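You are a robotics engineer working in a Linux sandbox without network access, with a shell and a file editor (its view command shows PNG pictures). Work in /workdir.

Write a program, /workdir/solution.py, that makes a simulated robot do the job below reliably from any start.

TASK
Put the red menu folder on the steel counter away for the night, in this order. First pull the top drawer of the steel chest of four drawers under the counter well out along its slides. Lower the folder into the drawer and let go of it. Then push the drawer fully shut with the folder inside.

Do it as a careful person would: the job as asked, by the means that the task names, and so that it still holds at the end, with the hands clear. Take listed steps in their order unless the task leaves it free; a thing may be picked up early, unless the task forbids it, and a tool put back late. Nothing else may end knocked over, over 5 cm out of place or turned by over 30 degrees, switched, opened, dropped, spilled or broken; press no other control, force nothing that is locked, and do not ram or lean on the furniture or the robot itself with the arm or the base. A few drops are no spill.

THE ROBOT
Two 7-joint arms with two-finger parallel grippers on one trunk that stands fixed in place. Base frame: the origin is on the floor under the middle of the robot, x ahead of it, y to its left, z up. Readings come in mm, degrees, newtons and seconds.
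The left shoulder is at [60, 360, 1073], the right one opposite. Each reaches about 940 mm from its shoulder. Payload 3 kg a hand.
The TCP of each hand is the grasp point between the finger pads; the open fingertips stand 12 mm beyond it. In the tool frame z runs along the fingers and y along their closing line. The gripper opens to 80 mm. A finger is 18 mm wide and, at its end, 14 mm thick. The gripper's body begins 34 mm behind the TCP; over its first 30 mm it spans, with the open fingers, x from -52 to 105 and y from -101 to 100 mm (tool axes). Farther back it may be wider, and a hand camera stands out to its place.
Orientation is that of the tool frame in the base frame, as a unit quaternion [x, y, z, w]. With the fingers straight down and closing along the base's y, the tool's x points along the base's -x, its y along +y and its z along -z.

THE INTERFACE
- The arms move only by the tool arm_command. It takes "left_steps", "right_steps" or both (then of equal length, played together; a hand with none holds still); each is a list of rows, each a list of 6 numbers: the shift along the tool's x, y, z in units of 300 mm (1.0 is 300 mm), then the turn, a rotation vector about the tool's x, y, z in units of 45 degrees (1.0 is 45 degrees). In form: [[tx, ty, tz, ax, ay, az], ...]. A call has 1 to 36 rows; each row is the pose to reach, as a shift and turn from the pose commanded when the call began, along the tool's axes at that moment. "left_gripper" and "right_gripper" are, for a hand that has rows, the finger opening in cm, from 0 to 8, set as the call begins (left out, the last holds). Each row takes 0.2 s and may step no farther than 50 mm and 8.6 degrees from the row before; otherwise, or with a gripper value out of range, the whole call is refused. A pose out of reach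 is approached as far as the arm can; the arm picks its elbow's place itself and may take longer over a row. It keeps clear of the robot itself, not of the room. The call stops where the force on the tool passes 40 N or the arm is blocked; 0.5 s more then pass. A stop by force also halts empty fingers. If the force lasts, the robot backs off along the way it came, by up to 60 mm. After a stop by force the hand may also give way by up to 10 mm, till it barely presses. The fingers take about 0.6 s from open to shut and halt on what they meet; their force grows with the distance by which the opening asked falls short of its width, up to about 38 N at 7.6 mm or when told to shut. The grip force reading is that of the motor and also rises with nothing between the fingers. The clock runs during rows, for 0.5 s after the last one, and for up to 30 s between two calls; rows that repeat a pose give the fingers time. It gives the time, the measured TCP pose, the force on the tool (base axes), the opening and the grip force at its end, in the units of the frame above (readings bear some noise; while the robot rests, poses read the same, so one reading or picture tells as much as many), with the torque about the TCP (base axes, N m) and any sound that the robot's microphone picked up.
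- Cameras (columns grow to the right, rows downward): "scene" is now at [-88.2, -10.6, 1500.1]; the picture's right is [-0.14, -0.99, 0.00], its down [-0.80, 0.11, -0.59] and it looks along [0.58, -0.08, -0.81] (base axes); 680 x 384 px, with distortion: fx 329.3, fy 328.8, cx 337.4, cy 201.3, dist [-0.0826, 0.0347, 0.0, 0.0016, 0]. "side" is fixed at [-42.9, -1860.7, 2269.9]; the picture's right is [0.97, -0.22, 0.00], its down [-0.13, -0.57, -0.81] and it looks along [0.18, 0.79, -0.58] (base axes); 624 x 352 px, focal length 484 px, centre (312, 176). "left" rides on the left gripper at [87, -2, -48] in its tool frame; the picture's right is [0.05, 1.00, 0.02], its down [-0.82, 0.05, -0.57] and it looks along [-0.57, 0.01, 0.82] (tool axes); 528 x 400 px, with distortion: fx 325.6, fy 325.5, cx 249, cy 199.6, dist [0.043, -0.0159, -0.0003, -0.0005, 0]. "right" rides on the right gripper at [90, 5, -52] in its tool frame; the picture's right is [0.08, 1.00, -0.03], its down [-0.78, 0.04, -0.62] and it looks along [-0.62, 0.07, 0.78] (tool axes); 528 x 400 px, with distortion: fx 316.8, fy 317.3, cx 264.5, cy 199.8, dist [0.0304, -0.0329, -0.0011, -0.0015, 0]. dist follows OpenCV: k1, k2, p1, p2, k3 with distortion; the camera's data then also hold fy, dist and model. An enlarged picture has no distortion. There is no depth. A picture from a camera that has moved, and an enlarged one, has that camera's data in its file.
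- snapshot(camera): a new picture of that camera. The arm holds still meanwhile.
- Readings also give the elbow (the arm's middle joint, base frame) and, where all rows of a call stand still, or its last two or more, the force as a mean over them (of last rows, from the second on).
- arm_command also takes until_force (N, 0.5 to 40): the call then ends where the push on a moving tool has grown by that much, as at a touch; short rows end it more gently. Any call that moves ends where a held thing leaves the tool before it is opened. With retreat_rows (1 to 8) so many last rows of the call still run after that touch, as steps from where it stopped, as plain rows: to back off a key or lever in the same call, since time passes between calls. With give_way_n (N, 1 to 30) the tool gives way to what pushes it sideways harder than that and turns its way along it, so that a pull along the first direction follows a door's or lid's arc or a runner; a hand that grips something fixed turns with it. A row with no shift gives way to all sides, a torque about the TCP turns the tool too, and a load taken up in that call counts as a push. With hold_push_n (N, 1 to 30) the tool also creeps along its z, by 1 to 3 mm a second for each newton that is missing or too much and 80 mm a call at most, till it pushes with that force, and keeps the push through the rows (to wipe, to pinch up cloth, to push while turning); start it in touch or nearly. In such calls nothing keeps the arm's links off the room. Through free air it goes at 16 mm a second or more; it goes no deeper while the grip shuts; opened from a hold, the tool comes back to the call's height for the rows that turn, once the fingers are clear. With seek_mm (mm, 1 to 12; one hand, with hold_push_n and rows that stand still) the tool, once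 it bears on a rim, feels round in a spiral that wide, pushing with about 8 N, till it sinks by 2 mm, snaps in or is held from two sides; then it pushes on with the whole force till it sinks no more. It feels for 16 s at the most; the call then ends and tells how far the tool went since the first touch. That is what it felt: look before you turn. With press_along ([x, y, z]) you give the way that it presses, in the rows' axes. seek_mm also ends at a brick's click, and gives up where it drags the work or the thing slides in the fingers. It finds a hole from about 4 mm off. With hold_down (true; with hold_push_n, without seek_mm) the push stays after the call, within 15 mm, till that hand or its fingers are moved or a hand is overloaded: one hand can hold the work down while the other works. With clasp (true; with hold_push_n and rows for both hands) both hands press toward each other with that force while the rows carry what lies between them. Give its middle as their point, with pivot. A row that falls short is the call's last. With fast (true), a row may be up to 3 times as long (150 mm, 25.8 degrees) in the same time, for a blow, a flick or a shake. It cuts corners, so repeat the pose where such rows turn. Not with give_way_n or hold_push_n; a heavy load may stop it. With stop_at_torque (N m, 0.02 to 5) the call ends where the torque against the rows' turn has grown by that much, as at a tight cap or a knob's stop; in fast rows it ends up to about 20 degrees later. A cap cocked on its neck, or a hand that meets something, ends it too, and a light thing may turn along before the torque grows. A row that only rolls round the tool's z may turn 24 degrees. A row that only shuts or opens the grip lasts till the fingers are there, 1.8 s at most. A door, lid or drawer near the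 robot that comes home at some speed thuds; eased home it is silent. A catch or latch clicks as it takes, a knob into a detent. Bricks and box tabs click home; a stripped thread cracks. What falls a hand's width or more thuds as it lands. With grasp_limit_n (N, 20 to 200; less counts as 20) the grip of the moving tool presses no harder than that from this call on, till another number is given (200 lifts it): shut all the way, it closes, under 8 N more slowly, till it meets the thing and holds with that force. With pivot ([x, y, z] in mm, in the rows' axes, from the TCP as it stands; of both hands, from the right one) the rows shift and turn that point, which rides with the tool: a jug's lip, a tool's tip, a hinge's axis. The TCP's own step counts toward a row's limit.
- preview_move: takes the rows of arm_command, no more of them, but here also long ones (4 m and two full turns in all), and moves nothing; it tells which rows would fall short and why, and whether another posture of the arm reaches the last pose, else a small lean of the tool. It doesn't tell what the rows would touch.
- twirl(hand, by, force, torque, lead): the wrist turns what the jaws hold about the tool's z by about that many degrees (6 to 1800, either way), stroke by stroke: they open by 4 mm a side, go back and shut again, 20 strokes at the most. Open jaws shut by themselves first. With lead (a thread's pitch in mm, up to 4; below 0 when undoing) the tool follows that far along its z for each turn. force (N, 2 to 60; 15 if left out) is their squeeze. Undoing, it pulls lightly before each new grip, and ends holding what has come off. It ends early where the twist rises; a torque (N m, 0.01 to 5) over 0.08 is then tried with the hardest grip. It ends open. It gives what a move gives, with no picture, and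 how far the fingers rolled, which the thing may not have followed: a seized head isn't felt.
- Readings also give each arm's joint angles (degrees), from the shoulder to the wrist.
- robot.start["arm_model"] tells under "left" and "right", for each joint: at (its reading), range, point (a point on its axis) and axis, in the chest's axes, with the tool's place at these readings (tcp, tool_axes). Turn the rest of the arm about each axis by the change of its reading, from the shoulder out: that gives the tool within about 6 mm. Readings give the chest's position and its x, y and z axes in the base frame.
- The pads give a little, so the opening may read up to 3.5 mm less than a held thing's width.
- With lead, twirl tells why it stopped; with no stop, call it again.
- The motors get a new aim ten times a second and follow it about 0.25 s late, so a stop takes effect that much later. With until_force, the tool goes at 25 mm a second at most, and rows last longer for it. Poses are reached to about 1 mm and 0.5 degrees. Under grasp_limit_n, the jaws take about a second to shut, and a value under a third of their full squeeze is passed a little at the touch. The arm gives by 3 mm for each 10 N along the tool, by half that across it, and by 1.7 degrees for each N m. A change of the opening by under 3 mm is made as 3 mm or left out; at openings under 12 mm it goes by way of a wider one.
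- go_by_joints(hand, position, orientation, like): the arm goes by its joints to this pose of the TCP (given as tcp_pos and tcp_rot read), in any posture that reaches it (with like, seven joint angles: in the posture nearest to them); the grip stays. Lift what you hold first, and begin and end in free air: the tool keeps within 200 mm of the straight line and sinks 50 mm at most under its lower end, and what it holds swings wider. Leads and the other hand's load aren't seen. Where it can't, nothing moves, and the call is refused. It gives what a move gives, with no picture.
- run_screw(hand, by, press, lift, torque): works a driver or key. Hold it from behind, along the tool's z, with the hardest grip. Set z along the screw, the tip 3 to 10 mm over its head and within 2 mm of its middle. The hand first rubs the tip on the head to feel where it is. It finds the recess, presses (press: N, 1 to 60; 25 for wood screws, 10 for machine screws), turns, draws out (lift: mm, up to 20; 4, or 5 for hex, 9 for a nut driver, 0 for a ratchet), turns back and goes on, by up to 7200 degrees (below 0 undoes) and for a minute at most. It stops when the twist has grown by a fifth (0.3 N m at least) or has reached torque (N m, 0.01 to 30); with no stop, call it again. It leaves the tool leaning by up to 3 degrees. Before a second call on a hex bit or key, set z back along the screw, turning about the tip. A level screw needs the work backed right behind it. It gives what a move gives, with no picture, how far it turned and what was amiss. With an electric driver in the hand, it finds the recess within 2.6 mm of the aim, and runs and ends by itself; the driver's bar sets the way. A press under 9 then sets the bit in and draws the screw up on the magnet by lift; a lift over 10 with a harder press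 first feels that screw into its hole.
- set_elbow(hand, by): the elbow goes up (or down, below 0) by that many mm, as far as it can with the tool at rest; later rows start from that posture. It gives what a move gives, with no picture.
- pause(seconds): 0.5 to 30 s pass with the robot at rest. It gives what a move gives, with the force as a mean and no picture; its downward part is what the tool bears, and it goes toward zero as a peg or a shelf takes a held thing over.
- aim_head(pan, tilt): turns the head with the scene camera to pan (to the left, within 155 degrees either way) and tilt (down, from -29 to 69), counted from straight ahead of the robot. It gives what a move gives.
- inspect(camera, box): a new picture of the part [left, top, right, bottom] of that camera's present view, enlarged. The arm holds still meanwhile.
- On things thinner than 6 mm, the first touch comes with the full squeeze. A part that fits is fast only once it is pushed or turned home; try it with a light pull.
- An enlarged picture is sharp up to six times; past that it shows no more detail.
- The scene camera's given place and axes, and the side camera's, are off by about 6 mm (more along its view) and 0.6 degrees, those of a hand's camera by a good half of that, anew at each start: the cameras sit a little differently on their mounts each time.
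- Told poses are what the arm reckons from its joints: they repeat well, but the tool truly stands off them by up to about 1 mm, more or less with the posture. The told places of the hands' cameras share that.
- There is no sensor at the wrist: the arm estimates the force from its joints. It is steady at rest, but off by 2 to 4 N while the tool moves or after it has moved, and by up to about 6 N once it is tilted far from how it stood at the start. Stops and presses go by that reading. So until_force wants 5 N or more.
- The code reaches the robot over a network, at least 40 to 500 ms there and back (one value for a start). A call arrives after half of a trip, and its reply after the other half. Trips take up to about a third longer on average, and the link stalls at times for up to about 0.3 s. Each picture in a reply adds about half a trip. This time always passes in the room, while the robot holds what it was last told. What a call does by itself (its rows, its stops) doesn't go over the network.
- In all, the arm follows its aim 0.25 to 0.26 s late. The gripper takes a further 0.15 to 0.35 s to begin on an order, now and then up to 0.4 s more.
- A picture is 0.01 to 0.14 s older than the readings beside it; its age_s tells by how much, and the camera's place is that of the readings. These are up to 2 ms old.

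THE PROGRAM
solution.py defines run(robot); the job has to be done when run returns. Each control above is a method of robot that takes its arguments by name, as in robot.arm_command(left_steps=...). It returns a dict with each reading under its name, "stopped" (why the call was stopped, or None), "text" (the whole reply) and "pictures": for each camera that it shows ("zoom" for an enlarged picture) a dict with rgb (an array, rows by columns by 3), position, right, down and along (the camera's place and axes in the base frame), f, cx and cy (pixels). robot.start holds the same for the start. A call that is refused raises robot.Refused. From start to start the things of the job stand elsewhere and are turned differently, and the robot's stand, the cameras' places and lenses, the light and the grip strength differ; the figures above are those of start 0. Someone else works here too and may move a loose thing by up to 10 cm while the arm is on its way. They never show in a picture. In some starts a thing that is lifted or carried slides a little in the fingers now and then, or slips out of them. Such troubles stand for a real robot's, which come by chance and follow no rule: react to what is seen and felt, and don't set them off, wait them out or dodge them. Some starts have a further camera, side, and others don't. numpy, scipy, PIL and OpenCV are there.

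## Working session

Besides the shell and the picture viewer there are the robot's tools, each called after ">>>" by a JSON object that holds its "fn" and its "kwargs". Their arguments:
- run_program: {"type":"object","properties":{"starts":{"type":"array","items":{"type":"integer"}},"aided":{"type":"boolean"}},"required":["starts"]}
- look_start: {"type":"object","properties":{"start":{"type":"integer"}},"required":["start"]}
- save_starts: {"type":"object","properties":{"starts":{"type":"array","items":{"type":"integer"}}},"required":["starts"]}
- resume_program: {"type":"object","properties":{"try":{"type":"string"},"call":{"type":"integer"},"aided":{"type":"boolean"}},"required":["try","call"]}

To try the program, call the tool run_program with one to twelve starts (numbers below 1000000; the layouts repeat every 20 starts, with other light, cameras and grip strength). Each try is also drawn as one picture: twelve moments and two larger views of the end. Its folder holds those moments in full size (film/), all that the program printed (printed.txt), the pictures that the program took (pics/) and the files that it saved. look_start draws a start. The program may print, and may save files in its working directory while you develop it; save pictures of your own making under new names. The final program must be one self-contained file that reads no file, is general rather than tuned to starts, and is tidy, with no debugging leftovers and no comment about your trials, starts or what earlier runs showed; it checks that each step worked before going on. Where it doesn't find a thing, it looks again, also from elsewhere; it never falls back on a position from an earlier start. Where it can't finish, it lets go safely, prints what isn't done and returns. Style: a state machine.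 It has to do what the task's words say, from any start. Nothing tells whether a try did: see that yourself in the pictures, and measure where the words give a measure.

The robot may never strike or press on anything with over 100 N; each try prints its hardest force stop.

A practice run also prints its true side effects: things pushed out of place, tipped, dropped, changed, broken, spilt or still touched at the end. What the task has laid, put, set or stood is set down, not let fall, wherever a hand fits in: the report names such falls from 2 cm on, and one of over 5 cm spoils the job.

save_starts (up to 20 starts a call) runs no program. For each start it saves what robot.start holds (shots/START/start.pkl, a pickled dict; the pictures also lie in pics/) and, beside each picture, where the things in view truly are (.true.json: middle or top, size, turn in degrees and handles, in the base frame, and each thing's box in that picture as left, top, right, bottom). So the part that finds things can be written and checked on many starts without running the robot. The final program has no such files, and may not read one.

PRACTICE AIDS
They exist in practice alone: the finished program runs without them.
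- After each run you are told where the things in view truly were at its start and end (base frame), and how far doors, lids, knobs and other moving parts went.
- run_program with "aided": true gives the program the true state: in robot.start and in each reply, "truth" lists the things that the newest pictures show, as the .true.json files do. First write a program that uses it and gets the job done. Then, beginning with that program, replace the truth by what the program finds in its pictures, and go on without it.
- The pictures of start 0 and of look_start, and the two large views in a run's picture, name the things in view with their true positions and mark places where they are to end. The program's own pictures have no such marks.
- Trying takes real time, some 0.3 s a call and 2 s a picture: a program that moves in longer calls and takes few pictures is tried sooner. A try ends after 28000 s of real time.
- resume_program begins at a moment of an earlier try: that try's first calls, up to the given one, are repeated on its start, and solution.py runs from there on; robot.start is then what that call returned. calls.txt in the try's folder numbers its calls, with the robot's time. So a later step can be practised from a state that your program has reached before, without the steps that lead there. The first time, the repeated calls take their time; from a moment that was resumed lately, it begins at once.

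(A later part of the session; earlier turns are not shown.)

```bash
cd /workdir && sed -n 330,640p solution.py
```

```text
def lies_in_drawer(picture, frame, opening):
    """Whether the folder lies flat on the floor of the open drawer."""
    for outline in picture.red_outlines()[:3]:
        patch = RedPatch(picture, outline, frame, FLOOR_Z)
        folder = patch.keep_to_drawer(opening) and patch.fit()
        if folder and abs(folder.u) + folder.half_span() < INSIDE_HALF_WIDTH + 25:
            return True
    return False


def still_there(picture, frame, folder, tolerance, share):
    """Whether that share of the folder's outline fits the place on the counter where it was seen before."""
    outlines = picture.red_outlines()
    if not outlines:
        return False
    patch = RedPatch(picture, outlines[0], frame, 0.0)
    outside = patch.outside(folder)
    fitting = np.abs(outside[patch.true_edge]) < tolerance
    return np.mean(outside > tolerance) < 0.12 and fitting.sum() > share * len(fitting)


def grip_depth(picture, position, axes, thickness):
    """How far inside the folder's edge the TCP lies, or None. The hand's camera sees that edge
    as a band, whose width tells its distance."""
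    mask = picture.red_mask().astype(np.float32)
    slopes = np.linspace(-0.7, 0.7, 561)
    depths = []
    for angle in range(38, 61, 2):
        ray = cos(angle) * axes[:, 2] - sin(angle) * axes[:, 0]
        red = picture.sample(mask, picture.position + ray + slopes[None, :, None] * axes[:, 1])[0] > 0.5
        ends = np.flatnonzero(np.diff(np.r_[False, red, False]))
        width = np.max(ends[1::2] - ends[::2], initial=0) * (slopes[1] - slopes[0])
        if width > 0.1:
            depths.append((position - picture.position - ray * thickness / width) @ axes[:, 2])
    return np.median(depths) if len(depths) >= 6 else None


# ---------------------------------------------------------------------------- motion

def between(start, goals, step, turn):
    """Poses from the start through the goals, no farther apart than step and turn."""
    poses = []
    for (position, axes), (goal, goal_axes) in zip([start, *goals], goals):
        spin = Rotation.from_matrix(goal_axes @ axes.T).as_rotvec()
        count = int(max(np.linalg.norm(goal - position) / step, np.degrees(np.linalg.norm(spin)) / turn)) + 1
        poses += [(position + (goal - position) * part, Rotation.from_rotvec(spin * part).as_matrix() @ axes)
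                  for part in np.arange(1, count + 1) / count]
    return poses


def along_fingers(poses, distance):
    """The poses, each moved by that distance along its tool's z."""
    return [(position + distance * axes[:, 2], axes) for position, axes in poses]


class Arm:
    """One arm. A pose is the TCP's position with the tool's axes, in the base frame."""

    def __init__(self, robot, hand):
        self.robot, self.hand = robot, hand
        self.read(robot.start)

    def read(self, reply):
        self.position = np.array(reply[f"{self.hand}_tcp_pos"], float)
        self.axes = Rotation.from_quat(reply[f"{self.hand}_tcp_rot"]).as_matrix()
        self.width = reply[f"{self.hand}_gripper_width"]
        self.stopped = reply.get("stopped")

    def shifted(self, shift):
        return self.position + shift, self.axes

    def ahead(self, distance):
        return self.shifted(distance * self.axes[:, 2])

    def command(self, poses, opening=None, **options):
        options[f"{self.hand}_steps"] = [
            [*((position - self.position) @ self.axes / 300.0),
             *(np.degrees(Rotation.from_matrix(self.axes.T @ axes).as_rotvec()) / 45.0)] for position, axes in poses]
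        if opening is not None:
            options[f"{self.hand}_gripper"] = opening / 10.0
        self.read(self.robot.arm_command(**options))

    def grip(self, opening, **options):
        """Open or shut the fingers in place; gives their opening afterwards."""
        self.command([self.ahead(0.0)] * 3, opening, **options)
        return self.width

    def follow(self, *goals, step=35.0, turn=5.5, slack=12.0, **options):
        """Move through the goals. Gives False if something stopped the arm on the way."""
        poses = between((self.position, self.axes), goals, step, turn)
        for first in range(0, len(poses), 36):
            part = poses[first:first + 36]
            self.command(part, **options)
            if self.stopped:
                return False
            position, axes = part[-1]
            twist = np.degrees(Rotation.from_matrix(axes @ self.axes.T).magnitude())
            if np.linalg.norm(position - self.position) > slack or twist > slack / 4:
                raise Trouble(f"the {self.hand} hand fell short of its goal")
        return True

    def move(self, *goals, **options):
        if not self.follow(*goals, **options):
            raise Trouble(f"the {self.hand} hand was stopped: {self.stopped}")

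    def touch(self, goal, step, force):
        """Creep toward the goal; gives whether the hand met something."""
        return not self.follow(goal, step=step, slack=np.inf, until_force=force)

    def swing(self, pose, posture):
        """Go by the joints, through free air, to a pose in the given posture."""
        position, axes = pose
        self.read(self.robot.go_by_joints(hand=self.hand, position=position.tolist(), like=posture,
                                          orientation=Rotation.from_matrix(axes).as_quat().tolist()))
        if self.stopped:
            raise Trouble(f"the {self.hand} arm was stopped: {self.stopped}")

    def rest_pose(self):
        """Beside the trunk, out of the scene camera's view of the work."""
        return Frame(PARK[self.hand], 0.0).pose(0, 0, 0, 90, "near")


def within_reach(position, axes):
    """Whether the right arm reaches that pose, going by the distance from shoulder to wrist."""
    fingers = axes[:, 2]
    flange = position - 207.0 * fingers - RIGHT_SHOULDER
    along = flange @ fingers
    return np.hypot(along, np.linalg.norm(flange - along * fingers) - 88.0) < 700.0


def plan_slide(folder, longest):
    """Places of the folder on its way to overhang the counter's edge, squared up.

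    It goes sideways first where it must, to pass between the polisher and the glasses,
    and turns no faster than it follows two fingertips that press on it."""
    places, last_n = [folder], folder.n - longest
    while True:
        yaw = folder.yaw - np.clip(folder.yaw, -1.0, 1.0)
        folder = replace(folder, yaw=yaw)
        leftmost = POLISHER_U - 10.0 - folder.half_span()
        goal_u = min(max(folder.u, GLASSES_U + folder.half_span()), leftmost)
        sideways = np.clip(goal_u - folder.u, -5.0, 5.0)
        to_go = min(folder.front()[0] + OVERHANG, folder.n - last_n)
        pull = np.clip(to_go, -1.0, 1.0) * min(abs(to_go), np.sqrt(25.0 - sideways ** 2))
        if np.hypot(sideways, pull) < 1.0 or len(places) > 70:
            return places
        folder = replace(folder, n=folder.n - pull, u=folder.u + sideways)
        places.append(folder)


# --------------------------------------------------------------------------- the job

class Job:
    """The state machine. Each state does one step, checks it and gives the next state."""

    def __init__(self, robot):
        self.robot = robot
        self.arm = Arm(robot, "right")
        self.frame = None           # of the counter
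        self.opening = None         # of the drawer
        self.head_error = 0.0       # by which the head's camera overrates that opening
        self.head_doubt = 35.0      # how well that error is known
        self.folder = None
        self.doubted = None         # a place of the folder that a close look did not bear out
        self.strokes = 0
        self.thickness = FOLDER_THICKNESS
        self.grip_depth = None
        self.route = []             # of the folder's held edge since it was taken
        self.lowered = False
        self.stowed = False
        self.shut = False

    def picture(self, camera):
        return Picture(self.robot.snapshot(camera=camera)["pictures"][camera])

    # Finding the chest.

    def park(self):
        self.arm.swing(self.arm.rest_pose(), AT_REST)

    def clear_view(self):
        for arm in (Arm(self.robot, "left"), self.arm):
            position, axes = arm.rest_pose()
            arm.move(arm.shifted(max(position[2] - arm.position[2], 0.0) * UP), (position, axes), slack=30.0)
        return self.look_around

    def look_around(self):
        for pan, tilt in ((0, 50), (-25, 50), (25, 50), (0, 40), (0, 62)):
            self.robot.aim_head(pan=pan, tilt=tilt)
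            picture = self.picture("scene")
            frame = find_chest(picture)
            if frame:
                self.frame = square_up([picture], frame, 5.0)
                return self.measure_chest
        raise Trouble("the chest of drawers is not in sight")

    def look_down_on_handle(self):
        """Gives the hand camera's picture and the top handle's middle as it shows there."""
        frame = self.frame
        self.arm.move(frame.pose(-80, -120, CLEAR_Z, 55, "right"), opening=80, slack=30.0)
        picture = self.picture("right")
        handle = spot_handle(picture, frame, frame.at(-55, 0, HANDLE_Z), frame.n, 100.0)
        if handle is None:
            raise Trouble("the top handle does not show from above")
        return picture, handle

    def measure_chest(self):
        """Sight the handles from above and from the front with the hand's camera."""
        frame = self.frame
        self.arm.swing(frame.pose(-150, -120, CLEAR_Z + 70, 55, "right"), FINGERS_FORWARD)
        above, from_above = self.look_down_on_handle()
        n, u, _ = frame.local(from_above)
        self.arm.move(frame.pose(n - 125, u - 45, 60, 35, "right", -15),
                      frame.pose(n - 115, u - 45, -105, 24, "right", -15), slack=40.0)
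        front = self.picture("right")
        frame = square_up([above, front], frame, 2.5)
        from_front = spot_handle(front, frame, from_above, UP, 30.0)
        if from_front is None or abs((from_front - from_above) @ frame.u) > 50:
            raise Trouble("the top handle does not show from the front")
        normal, sight = np.cross(frame.u, from_above - above.position), from_front - front.position
        handle = front.position + sight * ((from_above - front.position) @ normal) / (sight @ normal)
        # The next drawer is shut, so its handle tells where the counter's edge is.
        n, u, z = frame.local(handle)
        second = spot_handle(front, frame, frame.at(0, u, z - HANDLE_PITCH), frame.n, 45.0)
        if second is None:
            raise Trouble("the second handle does not show")
        edge = max(frame.local(second)[0], n)
        self.frame, self.opening = Frame(frame.at(edge, u, z - HANDLE_Z), frame.yaw), edge - n
        return self.close_drawer if self.stowed else self.open_drawer

    # Moving the drawer.

    def handle_pose(self, opening, back=0.0):
        """The hand on the handle; it is pitched more where it is near the robot."""
        pitch = np.interp(opening, [20.0, HANDOVER_OPENING], [8.0, 32.0])
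        axes = self.frame.tool(pitch, "right")
        return self.frame.at(-opening, 0, HANDLE_Z) - (HANDLE_GRIP + back) * axes[:, 2], axes

    def over_handle(self):
        return self.frame.pose(-self.opening - 90, 0, -30, 40, "right")

    def take_handle(self):
        """Grip the bar, feeling a little farther and nearer if it is not between the pads."""
        arm, expected = self.arm, self.opening
        if self.frame.local(arm.position)[2] > 0:
            arm.swing(self.frame.pose(-expected - 60, 0, CLEAR_Z, 40, "right"), FINGERS_FORWARD)
        arm.move(self.handle_pose(expected, back=80.0), self.handle_pose(expected, back=35.0), opening=46)
        for offset in (0.0, -12.0, 12.0):
            self.opening = expected + offset
            arm.move(self.handle_pose(self.opening), step=10.0, until_force=15.0)
            if abs(arm.grip(0, give_way_n=3.0) - HANDLE_BAR) < 3:
                return
            arm.grip(46)
        raise Trouble("the fingers missed the handle")

    def shift_by_handle(self, *openings):
        """Move the drawer through these openings by its held handle, and note how far it got."""
        try:
            self.arm.move(*map(self.handle_pose, openings), step=15.0, turn=3.0)
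        finally:
            self.opening = -self.frame.local(self.arm.ahead(HANDLE_GRIP)[0])[0]

    def leave_handle(self):
        self.arm.grip(46)
        self.arm.move(self.handle_pose(self.opening, back=50.0), self.over_handle(), step=20.0, slack=30.0)

    def panel_pose(self, opening, z=RIM_Z - 16.0):
        return self.frame.pose(PANEL_N - opening, 0, z, 90, "right")

    def shift_by_panel(self, opening):
        """Take the drawer's front panel from above, move the drawer and let go."""
        self.arm.move(self.panel_pose(self.opening, 40.0), self.panel_pose(self.opening, RIM_Z + 25.0), opening=64)
        self.arm.move(self.panel_pose(self.opening), step=8.0, until_force=12.0)
        if abs(self.arm.grip(0) - PANEL_THICKNESS) > 5:
            raise Trouble("the fingers missed the drawer's front panel")
        self.arm.follow(self.panel_pose(opening), step=15.0, slack=60.0)
        self.opening = PANEL_N - self.frame.local(self.arm.position)[0]
        self.arm.grip(64)
        self.arm.move(self.panel_pose(self.opening, 0.0), self.panel_pose(HANDOVER_OPENING + 30, CLEAR_Z), slack=30.0)

    def widest_opening(self):
        """As far out as the drawer can come and stay clear of the robot."""
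        nearest = min(self.frame.at(n, side * u, 0)[0] for side in (-1, 1)
                      for n, u in ((-6.0, 86.0), (PANEL_N - PANEL_THICKNESS / 2, PANEL_HALF_WIDTH)))
        return min(FULL_OPENING, (nearest - PLATFORM_X - 18.0) / self.frame.n[0])

    def seen_opening(self, picture):
        """The drawer's opening as that picture from the head shows it, or else as the hand last felt it."""
        for expected, span in ((self.opening, 60.0), (230.0, 260.0)):
            handle = spot_handle(picture, self.frame, self.frame.at(-expected, 0, HANDLE_Z), self.frame.n, span)
            if handle is not None:
                return -self.frame.local(handle)[0]
        return self.opening + self.head_error

    def calibrate_head(self):
        """Compare what the head sees with the opening that the hand has just felt."""
        miss = self.seen_opening(self.picture("scene")) - self.head_error - self.opening
        self.head_error += np.clip(miss, -self.head_doubt, self.head_doubt)
        self.head_doubt = 12.0

    def open_drawer(self):
        if self.opening < HANDOVER_OPENING - 25:
            self.take_handle()
            # The hand has given way to the bar, which tells its height exactly.
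            rise = self.arm.position[2] - self.handle_pose(self.opening)[0][2]
            self.frame = Frame(self.frame.origin + rise * UP, self.frame.yaw)
            # The pull begins slowly, as the arm gives until the catch lets go.
            free = self.opening + CATCH_REACH
            self.shift_by_handle(*np.arange(self.opening, free, 3.0), *np.linspace(free, HANDOVER_OPENING, 6))
            self.leave_handle()
```

```bash
cd /workdir && sed -n 640,940p solution.py
```

```text
            self.leave_handle()
        widest = self.widest_opening()
        self.shift_by_panel(widest)
        self.park()
        if self.opening < widest - 20:
            raise Trouble("the drawer is not well out")
        self.calibrate_head()
        return self.take_stock

    # Fetching the folder.

    def find_folder(self):
        """Find the folder on the counter from right above."""
        n, u = (self.folder.n, self.folder.u) if self.folder else (150.0, -130.0)
        if self.arm.axes[:, 0] @ self.frame.n < 0.3:
            self.arm.swing(self.frame.pose(-100, -200, 300, 75, "far"), DOWN_CAMERA_FAR)
        for shift_n, shift_u in ((0, 0), (-90, 0), (60, -90), (60, 40)):
            view_n, view_u = np.clip(n + shift_n - 125, -120, 100), np.clip(u + shift_u, -300, -100)
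            self.arm.move(self.frame.pose(view_n, view_u, 270, 50, "far"), opening=80, slack=40.0)
            self.folder = folder_on_counter(self.picture("right"), self.frame)
            if self.folder:
                n, u = self.folder.front()
                in_place = -n > OVERHANG - 8 and abs(self.folder.yaw) < 22 and -210 < u < -60
                return self.take_folder if in_place else self.slide_folder
        return self.search_drawer

    def search_drawer(self):
        """Look into the drawer from above for a folder that is not on the counter."""
        for n, pitch in ((-130, 55), (-130, 75)):
            self.arm.move(self.frame.pose(n, -80, 270, pitch, "far"), slack=60.0)
            if lies_in_drawer(self.picture("right"), self.frame, self.opening):
                self.stowed = True
                self.park()
                return self.close_drawer
        raise Trouble("the folder lies flat neither on the counter nor in the drawer")

    def folder_moved(self, tolerance, share):
        """A last, close look before touching the folder. Two looks from above that agree outweigh it."""
        if self.doubted and np.linalg.norm(self.doubted.front() - self.folder.front()) < 5:
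            return False
        if still_there(self.picture("right"), self.frame, self.folder, tolerance, share):
            return False
        self.doubted = self.folder
        return True

    def plan_stroke(self):
        """Poses of the hand that slide the folder with both fingertips."""
        folder = self.folder
        room = folder.breadth / 2 - 62.0
        for inset in (100.0, 85.0, 70.0, 55.0, 40.0, 28.0):
            inset = max(inset, 25.0 - folder.front()[0])
            places = plan_slide(folder, folder.front(inset)[0] - 22.0)
            across = np.clip(-150.0 - np.mean([place.front(inset)[1] for place in places]), -room, room)
            for tilt in range(15, 37, 3):
                height = FOLDER_THICKNESS + 13.0 * cos(tilt) + 9.0 * sin(tilt)
                poses = [self.frame.pose(*place.front(inset, across), height, 90 - tilt, "far",
                                         place.yaw - folder.yaw / 2) for place in places]
                if all(within_reach(*pose) for pose in poses):
                    return poses
        raise Trouble("the folder lies out of reach")

    def slide_folder(self):
        """Draw the folder part way over the counter's edge, as it is too wide to grip where it lies."""
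        self.strokes += 1
        if self.strokes > 8:
            raise Trouble("the folder does not slide into place")
        (start, axes), *stroke = self.plan_stroke()
        self.arm.move((start + 75.0 * UP, axes))
        if self.folder_moved(tolerance=8.0, share=0.5):
            self.arm.move(self.arm.shifted(100.0 * UP), slack=60.0)
            return self.find_folder
        self.arm.move((start + 10.0 * UP, axes))
        if self.arm.touch((start - 10.0 * UP, axes), step=1.0, force=6.0) and stroke:
            lower = self.arm.position - start
            press = dict(hold_push_n=10.0, press_along=(-UP @ self.arm.axes).tolist())
            if self.arm.follow(*[self.arm.ahead(0.0)] * 3, **press):
                self.arm.follow(*[(position + lower[2] * UP, axes) for position, axes in stroke],
                                step=6.0, slack=25.0, **press)
            n, u, _ = self.frame.local(self.arm.position) - self.frame.local(start)
            self.folder = replace(self.folder, n=self.folder.n + n, u=self.folder.u + u)
        self.arm.move(self.arm.shifted(100.0 * UP), slack=60.0)
        return self.find_folder

    def take_folder(self):
        """Take the overhanging edge by its faces."""
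        folder, frame, arm = self.folder, self.frame, self.arm
        n, u = folder.front(-50.0)

        def level_pose(inset):
            return frame.pose(*folder.front(inset), FOLDER_THICKNESS / 2, 0, "right", folder.yaw)

        arm.move(frame.pose(-100, u, 270, 70, "far"), slack=40.0)
        arm.swing(frame.pose(n, u, 180, 35, "right", folder.yaw), FINGERS_FORWARD)
        if self.folder_moved(tolerance=18.0, share=0.75):
            return self.find_folder
        arm.move(frame.pose(n, u, 60, 3, "right", folder.yaw), level_pose(-30.0), opening=60)
        arm.move(level_pose(0.0), step=8.0, until_force=10.0)
        # From any nearer, the camera does not see the edge.
        depth = self.seen_grip_depth()
        if depth is None:
            raise Trouble("the folder's edge does not show between the fingers")
        edge, _ = arm.ahead(-depth)
        arm.follow(arm.ahead(DEEP_GRIP - depth), step=8.0, until_force=10.0)
        if abs(arm.grip(0) - FOLDER_THICKNESS) > 4:
            raise Trouble("the fingers missed the folder")
        self.thickness, self.grip_depth = arm.width, (arm.position - edge) @ arm.axes[:, 2]
        if self.grip_depth < DEEP_GRIP / 2:
            raise Trouble("the fingers have too little of the folder")
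        self.route = [(edge, arm.axes)]
        return self.lower_folder

    # Laying it in the drawer.

    def seen_grip_depth(self):
        depth = grip_depth(self.picture("right"), self.arm.position, self.arm.axes, self.thickness)
        return depth if depth is not None and -25 < depth < PALM else None

    def held_pose(self, n, u, z, pitch, yaw=0.0):
        """The pose in which the lower far edge of the held folder has its middle at (n, u, z)."""
        edge, axes = self.frame.pose(n, u, z, pitch, "right", yaw)
        return edge - (self.folder.depth - self.grip_depth) * axes[:, 2] - self.thickness / 2 * axes[:, 1], axes

    def stowing_place(self):
        """(n, u) of the folder's far edge in the drawer; it leaves the hand room behind the front panel."""
        near_n = np.clip(INSIDE_N[0] - self.opening + 185.0, -160.0, -138.0)
        return near_n + self.folder.depth, TOOLS_U - self.folder.breadth / 2

    def holds_folder(self):
        return bool(self.route) and abs(self.arm.width - self.thickness) < 3

    def carry(self, *goals):
        self.route += along_fingers(goals, -self.grip_depth)
        arrived = self.arm.follow(*goals, step=30.0)
        self.check_load(arrived)

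    def set_down(self, *goals):
        self.route += along_fingers(goals, -self.grip_depth)
        for goal in goals:
            self.arm.follow(goal, step=5.0, until_force=10.0)
        self.check_load(np.linalg.norm(self.arm.position - goals[-1][0]) < 16)

    def check_load(self, arrived):
        if not self.holds_folder():
            raise Trouble("the folder has slipped out")
        if not arrived:
            raise Trouble("something is in the folder's way")

    def lower_folder(self):
        """Bring the folder off the counter, keeping it low, until its far edge is on the drawer's floor."""
        folder = self.folder
        far_n, far_u = folder.point(folder.depth / 2)
        edge_u = far_u - (far_n - 35.0) * np.tan(np.radians(folder.yaw))
        _, u = self.stowing_place()
        self.carry(self.arm.shifted(12.0 * UP),
                   self.held_pose((far_n + 35) / 2, (far_u + edge_u) / 2, 12, 14, folder.yaw),
                   self.held_pose(35, edge_u, 12, 30, folder.yaw),
                   self.held_pose(LANDING_N, u, 10, 40),
                   self.held_pose(LANDING_N, u, FLOOR_Z + 15, LANDING_PITCH))
        self.set_down(self.held_pose(LANDING_N, u, FLOOR_Z, LANDING_PITCH))
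        return self.shorten_grip

    def shorten_grip(self):
        """Slide the loosened fingers back to the folder's very edge, so that it can leave them later."""
        arm = self.arm
        arm.grip(self.thickness + 7.0)
        for aim in (DEEP_GRIP - 10.0, EDGE_GRIP, EDGE_GRIP):
            arm.move(arm.ahead(aim - self.grip_depth), step=4.0)
            seen = self.seen_grip_depth()
            self.grip_depth = aim if seen is None else seen
            if abs(self.grip_depth - EDGE_GRIP) < 3:
                break
        arm.grip(0)
        if not self.holds_folder():
            raise Trouble("the fingers did not get the folder's edge")
        return self.lay_folder

    def lay_folder(self):
        """Move the far edge in under the counter while the near edge comes down."""
        n, u = self.stowing_place()
        pitch = np.interp(self.folder.depth, [200.0, 280.0], [33.0, 27.0])
        # The far edge stays off the floor on its way in, or it would take the drawer along.
        self.carry(self.held_pose(LANDING_N, u, FLOOR_Z + 15, LANDING_PITCH),
                   self.held_pose(n - 30, u, FLOOR_Z + 18, pitch + 4))
        self.set_down(self.held_pose(n, u, FLOOR_Z + 10, pitch), self.held_pose(n, u, FLOOR_Z, pitch))
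        return self.release_folder

    def release_folder(self):
        """Let the near edge down on the lower finger and draw that away."""
        frame, arm, depth = self.frame, self.arm, self.folder.depth
        stow_n, stow_u = self.stowing_place()
        self.route, self.lowered = [], True
        arm.grip(80)
        arc = []
        for height, pitch, back in ((70, 34, 0), (46, 37, 0), (33, 41, 0), (26, 47, 1), (24, 51, 6)):
            n = stow_n - np.sqrt(depth ** 2 - height ** 2) - back
            edge, axes = frame.pose(n, stow_u, FLOOR_Z + height, pitch, "right")
            arc.append((edge - 40.0 * axes[:, 1], axes))
        arm.move(*arc, (arc[-1][0] - 25.0 * frame.n, arc[-1][1]), step=5.0, turn=2.5)
        arm.move((arm.position + 250.0 * UP, frame.tool(70, "right")))
        self.park()
        return self.take_stock

    def take_stock(self):
        """See from the head how the drawer stands and where the folder is."""
        picture = self.picture("scene")
        seen = self.seen_opening(picture)
        if abs(seen - self.head_error - self.opening) > self.head_doubt:
            self.opening = seen - self.head_error
        if self.opening < AJAR:
            return self.measure_chest
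        self.stowed = self.stowed or lies_in_drawer(picture, self.frame, seen)
        if self.stowed:
            return self.close_drawer
        self.folder = folder_on_counter(picture, self.frame)
        return self.open_drawer if self.opening < self.widest_opening() - 20 else self.find_folder

    def close_drawer(self):
        arm = self.arm
        if self.opening > HANDOVER_OPENING + 25:
            arm.swing(self.panel_pose(self.opening - 60, CLEAR_Z), DOWN_CAMERA_RIGHT)
            self.shift_by_panel(HANDOVER_OPENING)
        self.take_handle()
        self.shift_by_handle(*np.linspace(self.opening, min(self.opening, CATCH_REACH), 6))
        arm.touch(self.handle_pose(-20.0), step=1.5, force=15.0)
        for push in (14.0, 26.0):
            arm.command([arm.ahead(0.0)] * 6, hold_push_n=push, press_along=(self.frame.n @ arm.axes).tolist())
        self.opening = 0.0
        self.leave_handle()
        return self.check_drawer

    def check_drawer(self):
        _, handle = self.look_down_on_handle()
        if self.frame.local(handle)[0] < -SHUT_TOLERANCE:
            raise Trouble("the drawer has not stayed shut")
        self.shut = True
        self.arm.move(self.frame.pose(-150, -120, CLEAR_Z + 70, 55, "right"), slack=30.0)
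        self.park()
        return None

    # After a setback.

    def put_back(self):
        """Return the held folder to the counter by the way it came."""
        first, *later = along_fingers(self.route, self.grip_depth)
        way = [first, *between(first, later, 10.0, 2.0)]
        here = np.argmin([np.linalg.norm(position - self.arm.position) for position, _ in way])
        self.arm.move(*way[here::-1])

    def withdraw(self):
        """Let go safely, draw the hand clear and park it."""
        arm, frame = self.arm, self.frame
        if frame is None:
            return
        lost_folder = bool(self.route) and arm.width < 5
        if self.holds_folder():
            self.put_back()
        self.route = []
        if frame.local(arm.position)[2] < CLEAR_Z and not lost_folder:
            arm.grip(min(arm.width + 30.0, 80.0))
            arm.follow(arm.ahead(-55.0), step=10.0, slack=60.0)
        n, u, z = frame.local(arm.position)
        if z < 300:
            way = [frame.at(stage, u, max(z, 200.0)) for stage in (n, np.clip(n, -200, -100))]
            arm.move(*[(position, arm.axes) for position in way], slack=100.0, until_force=20.0)
        self.park()

    def recover(self):
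        self.withdraw()
        return self.look_around if self.opening is None else self.take_stock

    def give_up(self):
        self.withdraw()
        return None


def run(robot):
    job = Job(robot)
    state, setbacks = job.clear_view, 0
    for steps_left in range(MAX_STEPS, 0, -1):
        try:
            state = state()
        except (Trouble, robot.Refused) as trouble:
            print(f"Setback in {state.__name__}: {trouble}")
            setbacks += 1
            state = job.recover
        if state is None or setbacks > MAX_SETBACKS + 2:
            break
        if setbacks > MAX_SETBACKS or steps_left <= 3:
            state = job.give_up
    if not job.stowed:
        print("Not done: the folder does not lie in the drawer.")
    elif not job.lowered:
        print("Not done as asked: the folder slipped into the drawer before it was laid down.")
    if not job.shut:
        print("Not done: the drawer is not shut with the folder inside.")
```

>>> {"fn": "run_program", "kwargs": {"starts": [200,201,202,203,204,205,206,207,208,209,210,211]}}

```text
start 200: the program ran to its end; ended at 170 s after 81 calls; force stops 0; side effects: none; picture: runs/055_start200/film.png
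truly, at the start (base frame, mm): bar tool drawer middle [827.0, 85.0, 704.0], slid to 26.9 (shut 0.0, open 484.0); menu folder middle [761.0, -19.0, 871.0], turned 5.0 degrees; polishing brush middle [792.0, 213.0, 1034.0], turned to 0.0 degrees (shut 0.0, open 360.0); polisher's switch middle [667.0, 203.0, 903.0], turned to -0.0 degrees (shut 0.0, open 50.0); highball glass middle [736.0, -253.0, 933.0], turned -79.0 degrees; beer glass middle [762.0, -413.0, 935.0], turned 77.0 degrees; tumbler middle [820.0, -296.0, 913.0], turned 130.0 degrees; glasswasher power switch middle [698.0, -304.0, 767.0], turned to 50.0 degrees (shut 0.0, open 50.0)
truly, at the end (base frame, mm): bar tool drawer middle [854.0, 87.0, 704.0], slid to -0.0 (shut 0.0, open 484.0); menu folder middle [1030.0, 57.0, 668.0], turned 5.0 degrees
truly, parts that move: bar tool drawer slides from 0 (shut) to 484 (open) mm: 26.9 at the start, 0 to 398.9 on the way, -0 at the end; polishing brush turns from 0 (shut) to 360 (open) degrees: 0 at the start, 0 to 0 on the way, 0 at the end; polisher's switch turns from 0 (shut) to 50 (open) degrees: -0 at the start, -0 to -0 on the way, -0 at the end; glasswasher power switch turns from 0 (shut) to 50 (open) degrees: 50 at the start, 50 to 50 on the way, 50 at the end; glasswasher programme dial turns from 0 (shut) to 90 (open) degrees: -0 at the start, -0 to -0 on the way, -0 at the end; coaster drawer slides from 0 (shut) to 484 (open) mm: 0 at the start, 0 to 0 on the way, 0 at the end; lid of the olive well turns from 0 (shut) to 95 (open) degrees: -0 at the start, -0 to -0 on the way, -0 at the end; lid of the cherry well turns from 0 (shut) to 95 (open) degrees: -0 at the start, -0 to -0 on the way, -0 at the end

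start 201: the program ran to its end; ended at 181 s after 81 calls; force stops 0; side effects: none; picture: runs/055_start201/film.png
truly, at the start (base frame, mm): bar tool drawer middle [961.0, 168.0, 713.0], slid to 0.0 (shut 0.0, open 484.0); menu folder middle [870.0, 60.0, 879.0], turned 4.0 degrees; highball glass middle [863.0, -174.0, 941.0], turned -129.0 degrees; polisher's switch middle [775.0, 284.0, 911.0], turned to -0.0 degrees (shut 0.0, open 50.0); polishing brush middle [900.0, 294.0, 1043.0], turned to 0.0 degrees (shut 0.0, open 360.0); glasswasher power switch middle [804.0, -223.0, 776.0], turned to 50.0 degrees (shut 0.0, open 50.0); beer glass middle [858.0, -372.0, 944.0], turned 118.0 degrees; tumbler middle [931.0, -275.0, 921.0], turned 115.0 degrees
truly, at the end (base frame, mm): bar tool drawer middle [961.0, 168.0, 713.0], slid to 0.0 (shut 0.0, open 484.0); menu folder middle [1129.0, 134.0, 676.0], turned 5.0 degrees
truly, parts that move: bar tool drawer slides from 0 (shut) to 484 (open) mm: 0 at the start, 0 to 403.1 on the way, 0 at the end; polisher's switch turns from 0 (shut) to 50 (open) degrees: -0 at the start, -0 to -0 on the way, -0 at the end; polishing brush turns from 0 (shut) to 360 (open) degrees: 0 at the start, 0 to 0 on the way, 0 at the end; glasswasher power switch turns from 0 (shut) to 50 (open) degrees: 50 at the start, 50 to 50 on the way, 50 at the end; glasswasher programme dial turns from 0 (shut) to 90 (open) degrees: -0 at the start, -0 to -0 on the way, -0 at the end; coaster drawer slides from 0 (shut) to 484 (open) mm: 0 at the start, 0 to 0 on the way, 0 at the end; cloth drawer slides from 0 (shut) to 484 (open) mm: 0 at the start, 0 to 0 on the way, 0 at the end; lid of the olive well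 turns from 0 (shut) to 95 (open) degrees: -0 at the start, -0 to -0 on the way, -0 at the end

start 202: the program ran to its end; ended at 163 s after 81 calls; force stops 0; side effects: none; picture: runs/055_start202/film.png
truly, at the start (base frame, mm): bar tool drawer middle [886.0, -46.0, 708.0], slid to 0.0 (shut 0.0, open 484.0); menu folder middle [859.0, -192.0, 874.0], turned -18.0 degrees; polisher's switch middle [707.0, 80.0, 906.0], turned to -0.0 degrees (shut 0.0, open 50.0); polishing brush middle [832.0, 83.0, 1037.0], turned to 0.0 degrees (shut 0.0, open 360.0); glasswasher power switch middle [708.0, -428.0, 771.0], turned to 50.0 degrees (shut 0.0, open 50.0); beer glass middle [746.0, -599.0, 939.0], turned 152.0 degrees; highball glass middle [842.0, -451.0, 936.0], turned -147.0 degrees; glasswasher programme dial middle [715.0, -528.0, 764.0], turned to -0.0 degrees (shut 0.0, open 90.0)
truly, at the end (base frame, mm): bar tool drawer middle [886.0, -46.0, 708.0], slid to 0.0 (shut 0.0, open 484.0); menu folder middle [1006.0, -81.0, 671.0], turned 2.0 degrees
truly, parts that move: bar tool drawer slides from 0 (shut) to 484 (open) mm: 0 at the start, 0 to 392 on the way, 0 at the end; polisher's switch turns from 0 (shut) to 50 (open) degrees: -0 at the start, -0 to -0 on the way, -0 at the end; polishing brush turns from 0 (shut) to 360 (open) degrees: 0 at the start, 0 to 0 on the way, 0 at the end; glasswasher power switch turns from 0 (shut) to 50 (open) degrees: 50 at the start, 50 to 50 on the way, 50 at the end; glasswasher programme dial turns from 0 (shut) to 90 (open) degrees: -0 at the start, -0 to -0 on the way, -0 at the end; coaster drawer slides from 0 (shut) to 484 (open) mm: 0 at the start, 0 to 0 on the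 way, 0 at the end; cloth drawer slides from 0 (shut) to 484 (open) mm: 0 at the start, 0 to 0 on the way, 0 at the end; lid of the olive well turns from 0 (shut) to 95 (open) degrees: -0 at the start, -0 to -0 on the way, -0 at the end

start 203: the program ran to its end; ended at 164 s after 82 calls; force stops 0; side effects: none; picture: runs/055_start203/film.png
truly, at the start (base frame, mm): bar tool drawer middle [854.0, 28.0, 704.0], slid to 31.9 (shut 0.0, open 484.0); menu folder middle [921.0, -130.0, 870.0], turned 109.0 degrees; polishing brush middle [820.0, 155.0, 1034.0], turned to 0.0 degrees (shut 0.0, open 360.0); polisher's switch middle [695.0, 141.0, 903.0], turned to -0.0 degrees (shut 0.0, open 50.0); highball glass middle [769.0, -337.0, 932.0], turned -65.0 degrees; beer glass middle [843.0, -505.0, 935.0], turned 106.0 degrees; glasswasher power switch middle [743.0, -365.0, 767.0], turned to 50.0 degrees (shut 0.0, open 50.0)
truly, at the end (base frame, mm): bar tool drawer middle [886.0, 31.0, 704.0], slid to 0.1 (shut 0.0, open 484.0); menu folder middle [1018.0, -36.0, 668.0], turned 97.0 degrees
truly, parts that move: bar tool drawer slides from 0 (shut) to 484 (open) mm: 31.9 at the start, -0 to 396 on the way, 0.1 at the end; polishing brush turns from 0 (shut) to 360 (open) degrees: 0 at the start, 0 to 0 on the way, 0 at the end; polisher's switch turns from 0 (shut) to 50 (open) degrees: -0 at the start, -0 to -0 on the way, -0 at the end; glasswasher power switch turns from 0 (shut) to 50 (open) degrees: 50 at the start, 50 to 50 on the way, 50 at the end; glasswasher programme dial turns from 0 (shut) to 90 (open) degrees: -0 at the start, -0 to -0 on the way, -0 at the end; coaster drawer slides from 0 (shut) to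 484 (open) mm: 0 at the start, 0 to 0 on the way, 0 at the end; lid of the olive well turns from 0 (shut) to 95 (open) degrees: -0 at the start, -0 to -0 on the way, -0 at the end; lid of the cherry well turns from 0 (shut) to 95 (open) degrees: -0 at the start, -0 to -0 on the way, -0 at the end

start 204: the program ran to its end; ended at 182 s after 90 calls; force stops 0; side effects: none; picture: runs/055_start204/film.png
truly, at the start (base frame, mm): bar tool drawer middle [803.0, 2.0, 694.0], slid to 77.2 (shut 0.0, open 484.0); menu folder middle [791.0, -109.0, 861.0], turned 3.0 degrees; polisher's switch middle [696.0, 126.0, 893.0], turned to -0.0 degrees (shut 0.0, open 50.0); polishing brush middle [821.0, 134.0, 1024.0], turned to 0.0 degrees (shut 0.0, open 360.0); highball glass middle [777.0, -320.0, 923.0], turned -105.0 degrees; beer glass middle [743.0, -493.0, 926.0], turned 84.0 degrees; glasswasher power switch middle [715.0, -381.0, 758.0], turned to 50.0 degrees (shut 0.0, open 50.0); glasswasher programme dial middle [727.0, -481.0, 750.0], turned to -0.0 degrees (shut 0.0, open 90.0); tumbler middle [867.0, -466.0, 903.0], turned -174.0 degrees
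truly, at the end (base frame, mm): bar tool drawer middle [880.0, 7.0, 694.0], slid to -0.0 (shut 0.0, open 484.0); menu folder middle [1055.0, -29.0, 658.0], turned 4.0 degrees
truly, parts that move: bar tool drawer slides from 0 (shut) to 484 (open) mm: 77.2 at the start, -0 to 405.9 on the way, -0 at the end; polisher's switch turns from 0 (shut) to 50 (open) degrees: -0 at the start, -0 to -0 on the way, -0 at the end; polishing brush turns from 0 (shut) to 360 (open) degrees: 0 at the start, 0 to 0 on the way, 0 at the end; glasswasher power switch turns from 0 (shut) to 50 (open) degrees: 50 at the start, 50 to 50 on the way, 50 at the end; glasswasher programme dial turns from 0 (shut) to 90 (open) degrees: -0 at the start, -0 to -0 on the way, -0 at the end; coaster drawer slides from 0 (shut) to 484 (open) mm: 0 at the start, 0 to 0 on the way, 0 at the end; lid of the olive well turns from 0 (shut) to 95 (open) degrees: -0 at the start, -0 to -0 on the way, -0 at the end; lid of the cherry well turns from 0 (shut) to 95 (open) degrees: -0 at the start, -0 to -0 on the way, -0 at the end

start 205: the program ran to its end; ended at 166 s after 81 calls; force stops 0; side effects: none; picture: runs/055_start205/film.png
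truly, at the start (base frame, mm): bar tool drawer middle [857.0, -130.0, 700.0], slid to 54.3 (shut 0.0, open 484.0); menu folder middle [821.0, -223.0, 866.0], turned -4.0 degrees; polisher's switch middle [745.0, 9.0, 899.0], turned to -0.0 degrees (shut 0.0, open 50.0); polishing brush middle [870.0, -1.0, 1030.0], turned to 0.0 degrees (shut 0.0, open 360.0); highball glass middle [752.0, -516.0, 928.0], turned -148.0 degrees; beer glass middle [743.0, -662.0, 931.0], turned 75.0 degrees; glasswasher power switch middle [696.0, -497.0, 763.0], turned to 50.0 degrees (shut 0.0, open 50.0)
truly, at the end (base frame, mm): bar tool drawer middle [911.0, -134.0, 700.0], slid to -0.0 (shut 0.0, open 484.0); menu folder middle [1075.0, -184.0, 664.0], turned -4.0 degrees
truly, parts that move: bar tool drawer slides from 0 (shut) to 484 (open) mm: 54.3 at the start, -0 to 404.3 on the way, -0 at the end; polisher's switch turns from 0 (shut) to 50 (open) degrees: -0 at the start, -0 to -0 on the way, -0 at the end; polishing brush turns from 0 (shut) to 360 (open) degrees: 0 at the start, 0 to 0 on the way, 0 at the end; glasswasher power switch turns from 0 (shut) to 50 (open) degrees: 50 at the start, 50 to 50 on the way, 50 at the end; glasswasher programme dial turns from 0 (shut) to 90 (open) degrees: -0 at the start, -0 to -0 on the way, -0 at the end; coaster drawer slides from 0 (shut) to 484 (open) mm: 0 at the start, 0 to 0 on the way, 0 at the end; lid of the olive well turns from 0 (shut) to 95 (open) degrees: -0 at the start, -0 to -0 on the way, -0 at the end; lid of the cherry well turns from 0 (shut) to 95 (open) degrees: -0 at the start, -0 to -0 on the way, -0 at the end

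start 206: the program ran to its end; ended at 179 s after 81 calls; force stops 0; side effects: none; picture: runs/055_start206/film.png
truly, at the start (base frame, mm): bar tool drawer middle [856.0, -131.0, 714.0], slid to 29.8 (shut 0.0, open 484.0); menu folder middle [848.0, -261.0, 880.0], turned 177.0 degrees; highball glass middle [769.0, -511.0, 942.0], turned -172.0 degrees; glasswasher power switch middle [669.0, -495.0, 777.0], turned to 50.0 degrees (shut 0.0, open 50.0); beer glass middle [799.0, -612.0, 945.0], turned 129.0 degrees; glasswasher programme dial middle [666.0, -595.0, 770.0], turned to -0.0 degrees (shut 0.0, open 90.0)
truly, at the end (base frame, mm): bar tool drawer middle [886.0, -133.0, 714.0], slid to 0.0 (shut 0.0, open 484.0); menu folder middle [1047.0, -195.0, 678.0], turned 175.0 degrees
truly, parts that move: bar tool drawer slides from 0 (shut) to 484 (open) mm: 29.8 at the start, -0 to 394.8 on the way, 0 at the end; glasswasher power switch turns from 0 (shut) to 50 (open) degrees: 50 at the start, 50 to 50 on the way, 50 at the end; glasswasher programme dial turns from 0 (shut) to 90 (open) degrees: -0 at the start, -0 to -0 on the way, -0 at the end; polisher's switch turns from 0 (shut) to 50 (open) degrees: -0 at the start, -0 to -0 on the way, -0 at the end; polishing brush turns from 0 (shut) to 360 (open) degrees: 0 at the start, 0 to 0 on the way, 0 at the end; coaster drawer slides from 0 (shut) to 484 (open) mm: 0 at the start, 0 to 0 on the way, 0 at the end; lid of the olive well turns from 0 (shut) to 95 (open) degrees: -0 at the start, -0 to -0 on the way, -0 at the end; lid of the cherry well turns from 0 (shut) to 95 (open) degrees: -0 at the start, -0 to -0 on the way, -0 at the end

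start 207: the program ran to its end; ended at 173 s after 81 calls; force stops 0; side effects: none; picture: runs/055_start207/film.png
truly, at the start (base frame, mm): bar tool drawer middle [840.0, 24.0, 711.0], slid to 96.5 (shut 0.0, open 484.0); menu folder middle [857.0, -83.0, 878.0], turned 4.0 degrees; polisher's switch middle [757.0, 152.0, 910.0], turned to -0.0 degrees (shut 0.0, open 50.0); polishing brush middle [882.0, 154.0, 1041.0], turned to 0.0 degrees (shut 0.0, open 360.0); highball glass middle [797.0, -340.0, 940.0], turned -115.0 degrees
truly, at the end (base frame, mm): bar tool drawer middle [936.0, 25.0, 711.0], slid to 0.0 (shut 0.0, open 484.0); menu folder middle [1106.0, -24.0, 675.0], turned 1.0 degrees
truly, parts that move: bar tool drawer slides from 0 (shut) to 484 (open) mm: 96.5 at the start, -0 to 401.5 on the way, 0 at the end; polisher's switch turns from 0 (shut) to 50 (open) degrees: -0 at the start, -0 to -0 on the way, -0 at the end; polishing brush turns from 0 (shut) to 360 (open) degrees: 0 at the start, 0 to 0 on the way, 0 at the end; glasswasher power switch turns from 0 (shut) to 50 (open) degrees: 50 at the start, 50 to 50 on the way, 50 at the end; glasswasher programme dial turns from 0 (shut) to 90 (open) degrees: -0 at the start, -0 to -0 on the way, -0 at the end; coaster drawer slides from 0 (shut) to 484 (open) mm: 0 at the start, 0 to 0 on the way, 0 at the end; lid of the olive well turns from 0 (shut) to 95 (open) degrees: -0 at the start, -0 to -0 on the way, -0 at the end; lid of the cherry well turns from 0 (shut) to 95 (open) degrees: -0 at the start, -0 to -0 on the way, -0 at the end

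start 208: the program ran to its end; ended at 160 s after 81 calls; force stops 0; side effects: none; picture: runs/055_start208/film.png
truly, at the start (base frame, mm): bar tool drawer middle [890.0, 22.0, 699.0], slid to 0.0 (shut 0.0, open 484.0); menu folder middle [793.0, -77.0, 865.0], turned 1.0 degrees; highball glass middle [753.0, -332.0, 927.0], turned -168.0 degrees; polisher's switch middle [711.0, 149.0, 897.0], turned to -0.0 degrees (shut 0.0, open 50.0); polishing brush middle [836.0, 151.0, 1028.0], turned to 0.0 degrees (shut 0.0, open 360.0); beer glass middle [729.0, -524.0, 930.0], turned 96.0 degrees; tumbler middle [877.0, -338.0, 907.0], turned 128.0 degrees; glasswasher power switch middle [710.0, -359.0, 762.0], turned to 50.0 degrees (shut 0.0, open 50.0)
truly, at the end (base frame, mm): bar tool drawer middle [890.0, 22.0, 699.0], slid to 0.0 (shut 0.0, open 484.0); menu folder middle [1052.0, -16.0, 662.0], turned 1.0 degrees
truly, parts that move: bar tool drawer slides from 0 (shut) to 484 (open) mm: 0 at the start, 0 to 395.4 on the way, 0 at the end; polisher's switch turns from 0 (shut) to 50 (open) degrees: -0 at the start, -0 to -0 on the way, -0 at the end; polishing brush turns from 0 (shut) to 360 (open) degrees: 0 at the start, 0 to 0 on the way, 0 at the end; glasswasher power switch turns from 0 (shut) to 50 (open) degrees: 50 at the start, 50 to 50 on the way, 50 at the end; glasswasher programme dial turns from 0 (shut) to 90 (open) degrees: -0 at the start, -0 to -0 on the way, -0 at the end; coaster drawer slides from 0 (shut) to 484 (open) mm: 0 at the start, 0 to 0 on the way, 0 at the end; cloth drawer slides from 0 (shut) to 484 (open) mm: 0 at the start, 0 to 0 on the way, 0 at the end; lid of the olive well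 turns from 0 (shut) to 95 (open) degrees: -0 at the start, -0 to -0 on the way, -0 at the end

start 209: the program ran to its end; ended at 168 s after 77 calls; force stops 0; side effects: none; picture: runs/055_start209/film.png
truly, at the start (base frame, mm): bar tool drawer middle [758.0, -123.0, 702.0], slid to 61.3 (shut 0.0, open 484.0); menu folder middle [701.0, -254.0, 869.0], turned 152.0 degrees; highball glass middle [469.0, -293.0, 931.0], turned -130.0 degrees; tumbler middle [547.0, -430.0, 911.0], turned 95.0 degrees; beer glass middle [374.0, -427.0, 933.0], turned 65.0 degrees; polisher's switch middle [763.0, 51.0, 901.0], turned to -0.0 degrees (shut 0.0, open 50.0); polishing brush middle [854.0, -35.0, 1032.0], turned to 0.0 degrees (shut 0.0, open 360.0); lid of the cherry well middle [823.0, -498.0, 921.0], turned to -0.0 degrees (shut 0.0, open 95.0); cherry middle [819.0, -468.0, 873.0], turned 62.0 degrees; lid of the onion well middle [754.0, -571.0, 921.0], turned to -0.0 degrees (shut 0.0, open 95.0); lid of the olive well middle [891.0, -425.0, 921.0], turned to -0.0 degrees (shut 0.0, open 95.0); onion middle [749.0, -540.0, 873.0], turned 107.0 degrees; cherry middle [807.0, -509.0, 873.0], turned -66.0 degrees; glasswasher power switch middle [408.0, -313.0, 765.0], turned to 50.0 degrees (shut 0.0, open 50.0); olive middle [884.0, -396.0, 873.0], turned -178.0 degrees; olive middle [875.0, -432.0, 873.0], turned 91.0 degrees
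truly, at the end (base frame, mm): bar tool drawer middle [803.0, -165.0, 702.0], slid to -0.0 (shut 0.0, open 484.0); menu folder middle [848.0, -279.0, 666.0], turned 139.0 degrees; beer glass middle [374.0, -427.0, 933.0], turned 65.0 degrees; highball glass middle [469.0, -293.0, 931.0], turned -130.0 degrees; tumbler middle [547.0, -430.0, 911.0], turned 95.0 degrees; orange middle [271.0, -538.0, 893.0], turned 93.0 degrees; orange middle [348.0, -603.0, 893.0], turned 91.0 degrees
truly, parts that move: bar tool drawer slides from 0 (shut) to 484 (open) mm: 61.3 at the start, -0 to 359.1 on the way, -0 at the end; polisher's switch turns from 0 (shut) to 50 (open) degrees: -0 at the start, -0 to -0 on the way, -0 at the end; polishing brush turns from 0 (shut) to 360 (open) degrees: 0 at the start, 0 to 0 on the way, 0 at the end; lid of the cherry well turns from 0 (shut) to 95 (open) degrees: -0 at the start, -0 to -0 on the way, -0 at the end; lid of the onion well turns from 0 (shut) to 95 (open) degrees: -0 at the start, -0 to -0 on the way, -0 at the end; lid of the olive well turns from 0 (shut) to 95 (open) degrees: -0 at the start, -0 to -0 on the way, -0 at the end; glasswasher power switch turns from 0 (shut) to 50 (open) degrees: 50 at the start, 50 to 50 on the way, 50 at the end; coaster drawer slides from 0 (shut) to 484 (open) mm: 0 at the start, 0 to 0 on the way, 0 at the end
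Setback in lay_folder: the folder has slipped out
Not done as asked: the folder slipped into the drawer before it was laid down.

start 210: the program ran to its end; ended at 154 s after 69 calls; force stops 1, the hardest at 40 N; side effects: menu folder was dropped, not set down; menu folder was let fall 13 cm into its place; picture: runs/055_start210/film.png
truly, at the start (base frame, mm): bar tool drawer middle [839.0, -158.0, 709.0], slid to 0.0 (shut 0.0, open 484.0); menu folder middle [721.0, -271.0, 876.0], turned -47.0 degrees; highball glass middle [515.0, -314.0, 938.0], turned 154.0 degrees; polishing brush middle [888.0, -27.0, 1039.0], turned to 0.0 degrees (shut 0.0, open 360.0); beer glass middle [471.0, -515.0, 940.0], turned 142.0 degrees; glasswasher power switch middle [447.0, -314.0, 772.0], turned to 50.0 degrees (shut 0.0, open 50.0); polisher's switch middle [794.0, 57.0, 908.0], turned to -0.0 degrees (shut 0.0, open 50.0); tumbler middle [603.0, -560.0, 918.0], turned 84.0 degrees; vinegar bottle middle [950.0, -406.0, 1216.0], turned 28.0 degrees; lid of the cherry well middle [865.0, -491.0, 928.0], turned to -0.0 degrees (shut 0.0, open 95.0); lid of the olive well middle [932.0, -416.0, 928.0], turned to -0.0 degrees (shut 0.0, open 95.0); lid of the onion well middle [799.0, -565.0, 928.0], turned to -0.0 degrees (shut 0.0, open 95.0); glasswasher programme dial middle [385.0, -392.0, 765.0], turned to -0.0 degrees (shut 0.0, open 90.0)
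truly, at the end (base frame, mm): bar tool drawer middle [839.0, -158.0, 709.0], slid to -0.0 (shut 0.0, open 484.0); menu folder middle [798.0, -186.0, 673.0], turned -43.0 degrees; beer glass middle [471.0, -515.0, 940.0], turned 142.0 degrees; highball glass middle [515.0, -314.0, 938.0], turned 154.0 degrees; orange middle [370.0, -578.0, 900.0], turned 99.0 degrees; orange middle [270.0, -544.0, 900.0], turned 3.0 degrees; tumbler middle [603.0, -560.0, 918.0], turned 84.0 degrees
truly, parts that move: bar tool drawer slides from 0 (shut) to 484 (open) mm: 0 at the start, 0 to 395.9 on the way, -0 at the end; polishing brush turns from 0 (shut) to 360 (open) degrees: 0 at the start, 0 to 0 on the way, 0 at the end; glasswasher power switch turns from 0 (shut) to 50 (open) degrees: 50 at the start, 50 to 50 on the way, 50 at the end; polisher's switch turns from 0 (shut) to 50 (open) degrees: -0 at the start, -0 to -0 on the way, -0 at the end; lid of the cherry well turns from 0 (shut) to 95 (open) degrees: -0 at the start, -0 to -0 on the way, -0 at the end; lid of the olive well turns from 0 (shut) to 95 (open) degrees: -0 at the start, -0 to -0 on the way, -0 at the end; lid of the onion well turns from 0 (shut) to 95 (open) degrees: -0 at the start, -0 to -0 on the way, -0 at the end; glasswasher programme dial turns from 0 (shut) to 90 (open) degrees: -0 at the start, -0 to -0 on the way, -0 at the end
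Setback in lower_folder: the folder has slipped out
Not done as asked: the folder slipped into the drawer before it was laid down.

start 211: the program ran to its end; ended at 180 s after 78 calls; force stops 0; side effects: menu folder was dropped, not set down; menu folder was let fall 8 cm into its place; picture: runs/055_start211/film.png
truly, at the start (base frame, mm): bar tool drawer middle [880.0, -30.0, 701.0], slid to 35.1 (shut 0.0, open 484.0); menu folder middle [828.0, -183.0, 868.0], turned -6.0 degrees; polisher's switch middle [740.0, 101.0, 900.0], turned to -0.0 degrees (shut 0.0, open 50.0); highball glass middle [792.0, -380.0, 930.0], turned -107.0 degrees; polishing brush middle [865.0, 100.0, 1031.0], turned to 0.0 degrees (shut 0.0, open 360.0); glasswasher power switch middle [725.0, -407.0, 764.0], turned to 50.0 degrees (shut 0.0, open 50.0)
truly, at the end (base frame, mm): bar tool drawer middle [915.0, -31.0, 701.0], slid to -0.0 (shut 0.0, open 484.0); menu folder middle [924.0, 67.0, 665.0], turned -6.0 degrees
truly, parts that move: bar tool drawer slides from 0 (shut) to 484 (open) mm: 35.1 at the start, -0 to 407.3 on the way, -0 at the end; polisher's switch turns from 0 (shut) to 50 (open) degrees: -0 at the start, -0 to -0 on the way, -0 at the end; polishing brush turns from 0 (shut) to 360 (open) degrees: 0 at the start, 0 to 0 on the way, 0 at the end; glasswasher power switch turns from 0 (shut) to 50 (open) degrees: 50 at the start, 50 to 50 on the way, 50 at the end; glasswasher programme dial turns from 0 (shut) to 90 (open) degrees: -0 at the start, -0 to -0 on the way, -0 at the end; coaster drawer slides from 0 (shut) to 484 (open) mm: 0 at the start, 0 to 0 on the way, 0 at the end; lid of the olive well turns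 from 0 (shut) to 95 (open) degrees: -0 at the start, -0 to -0 on the way, -0 at the end; lid of the cherry well turns from 0 (shut) to 95 (open) degrees: -0 at the start, -0 to -0 on the way, -0 at the end
Setback in lower_folder: the folder has slipped out
Not done as asked: the folder slipped into the drawer before it was laid down.
```

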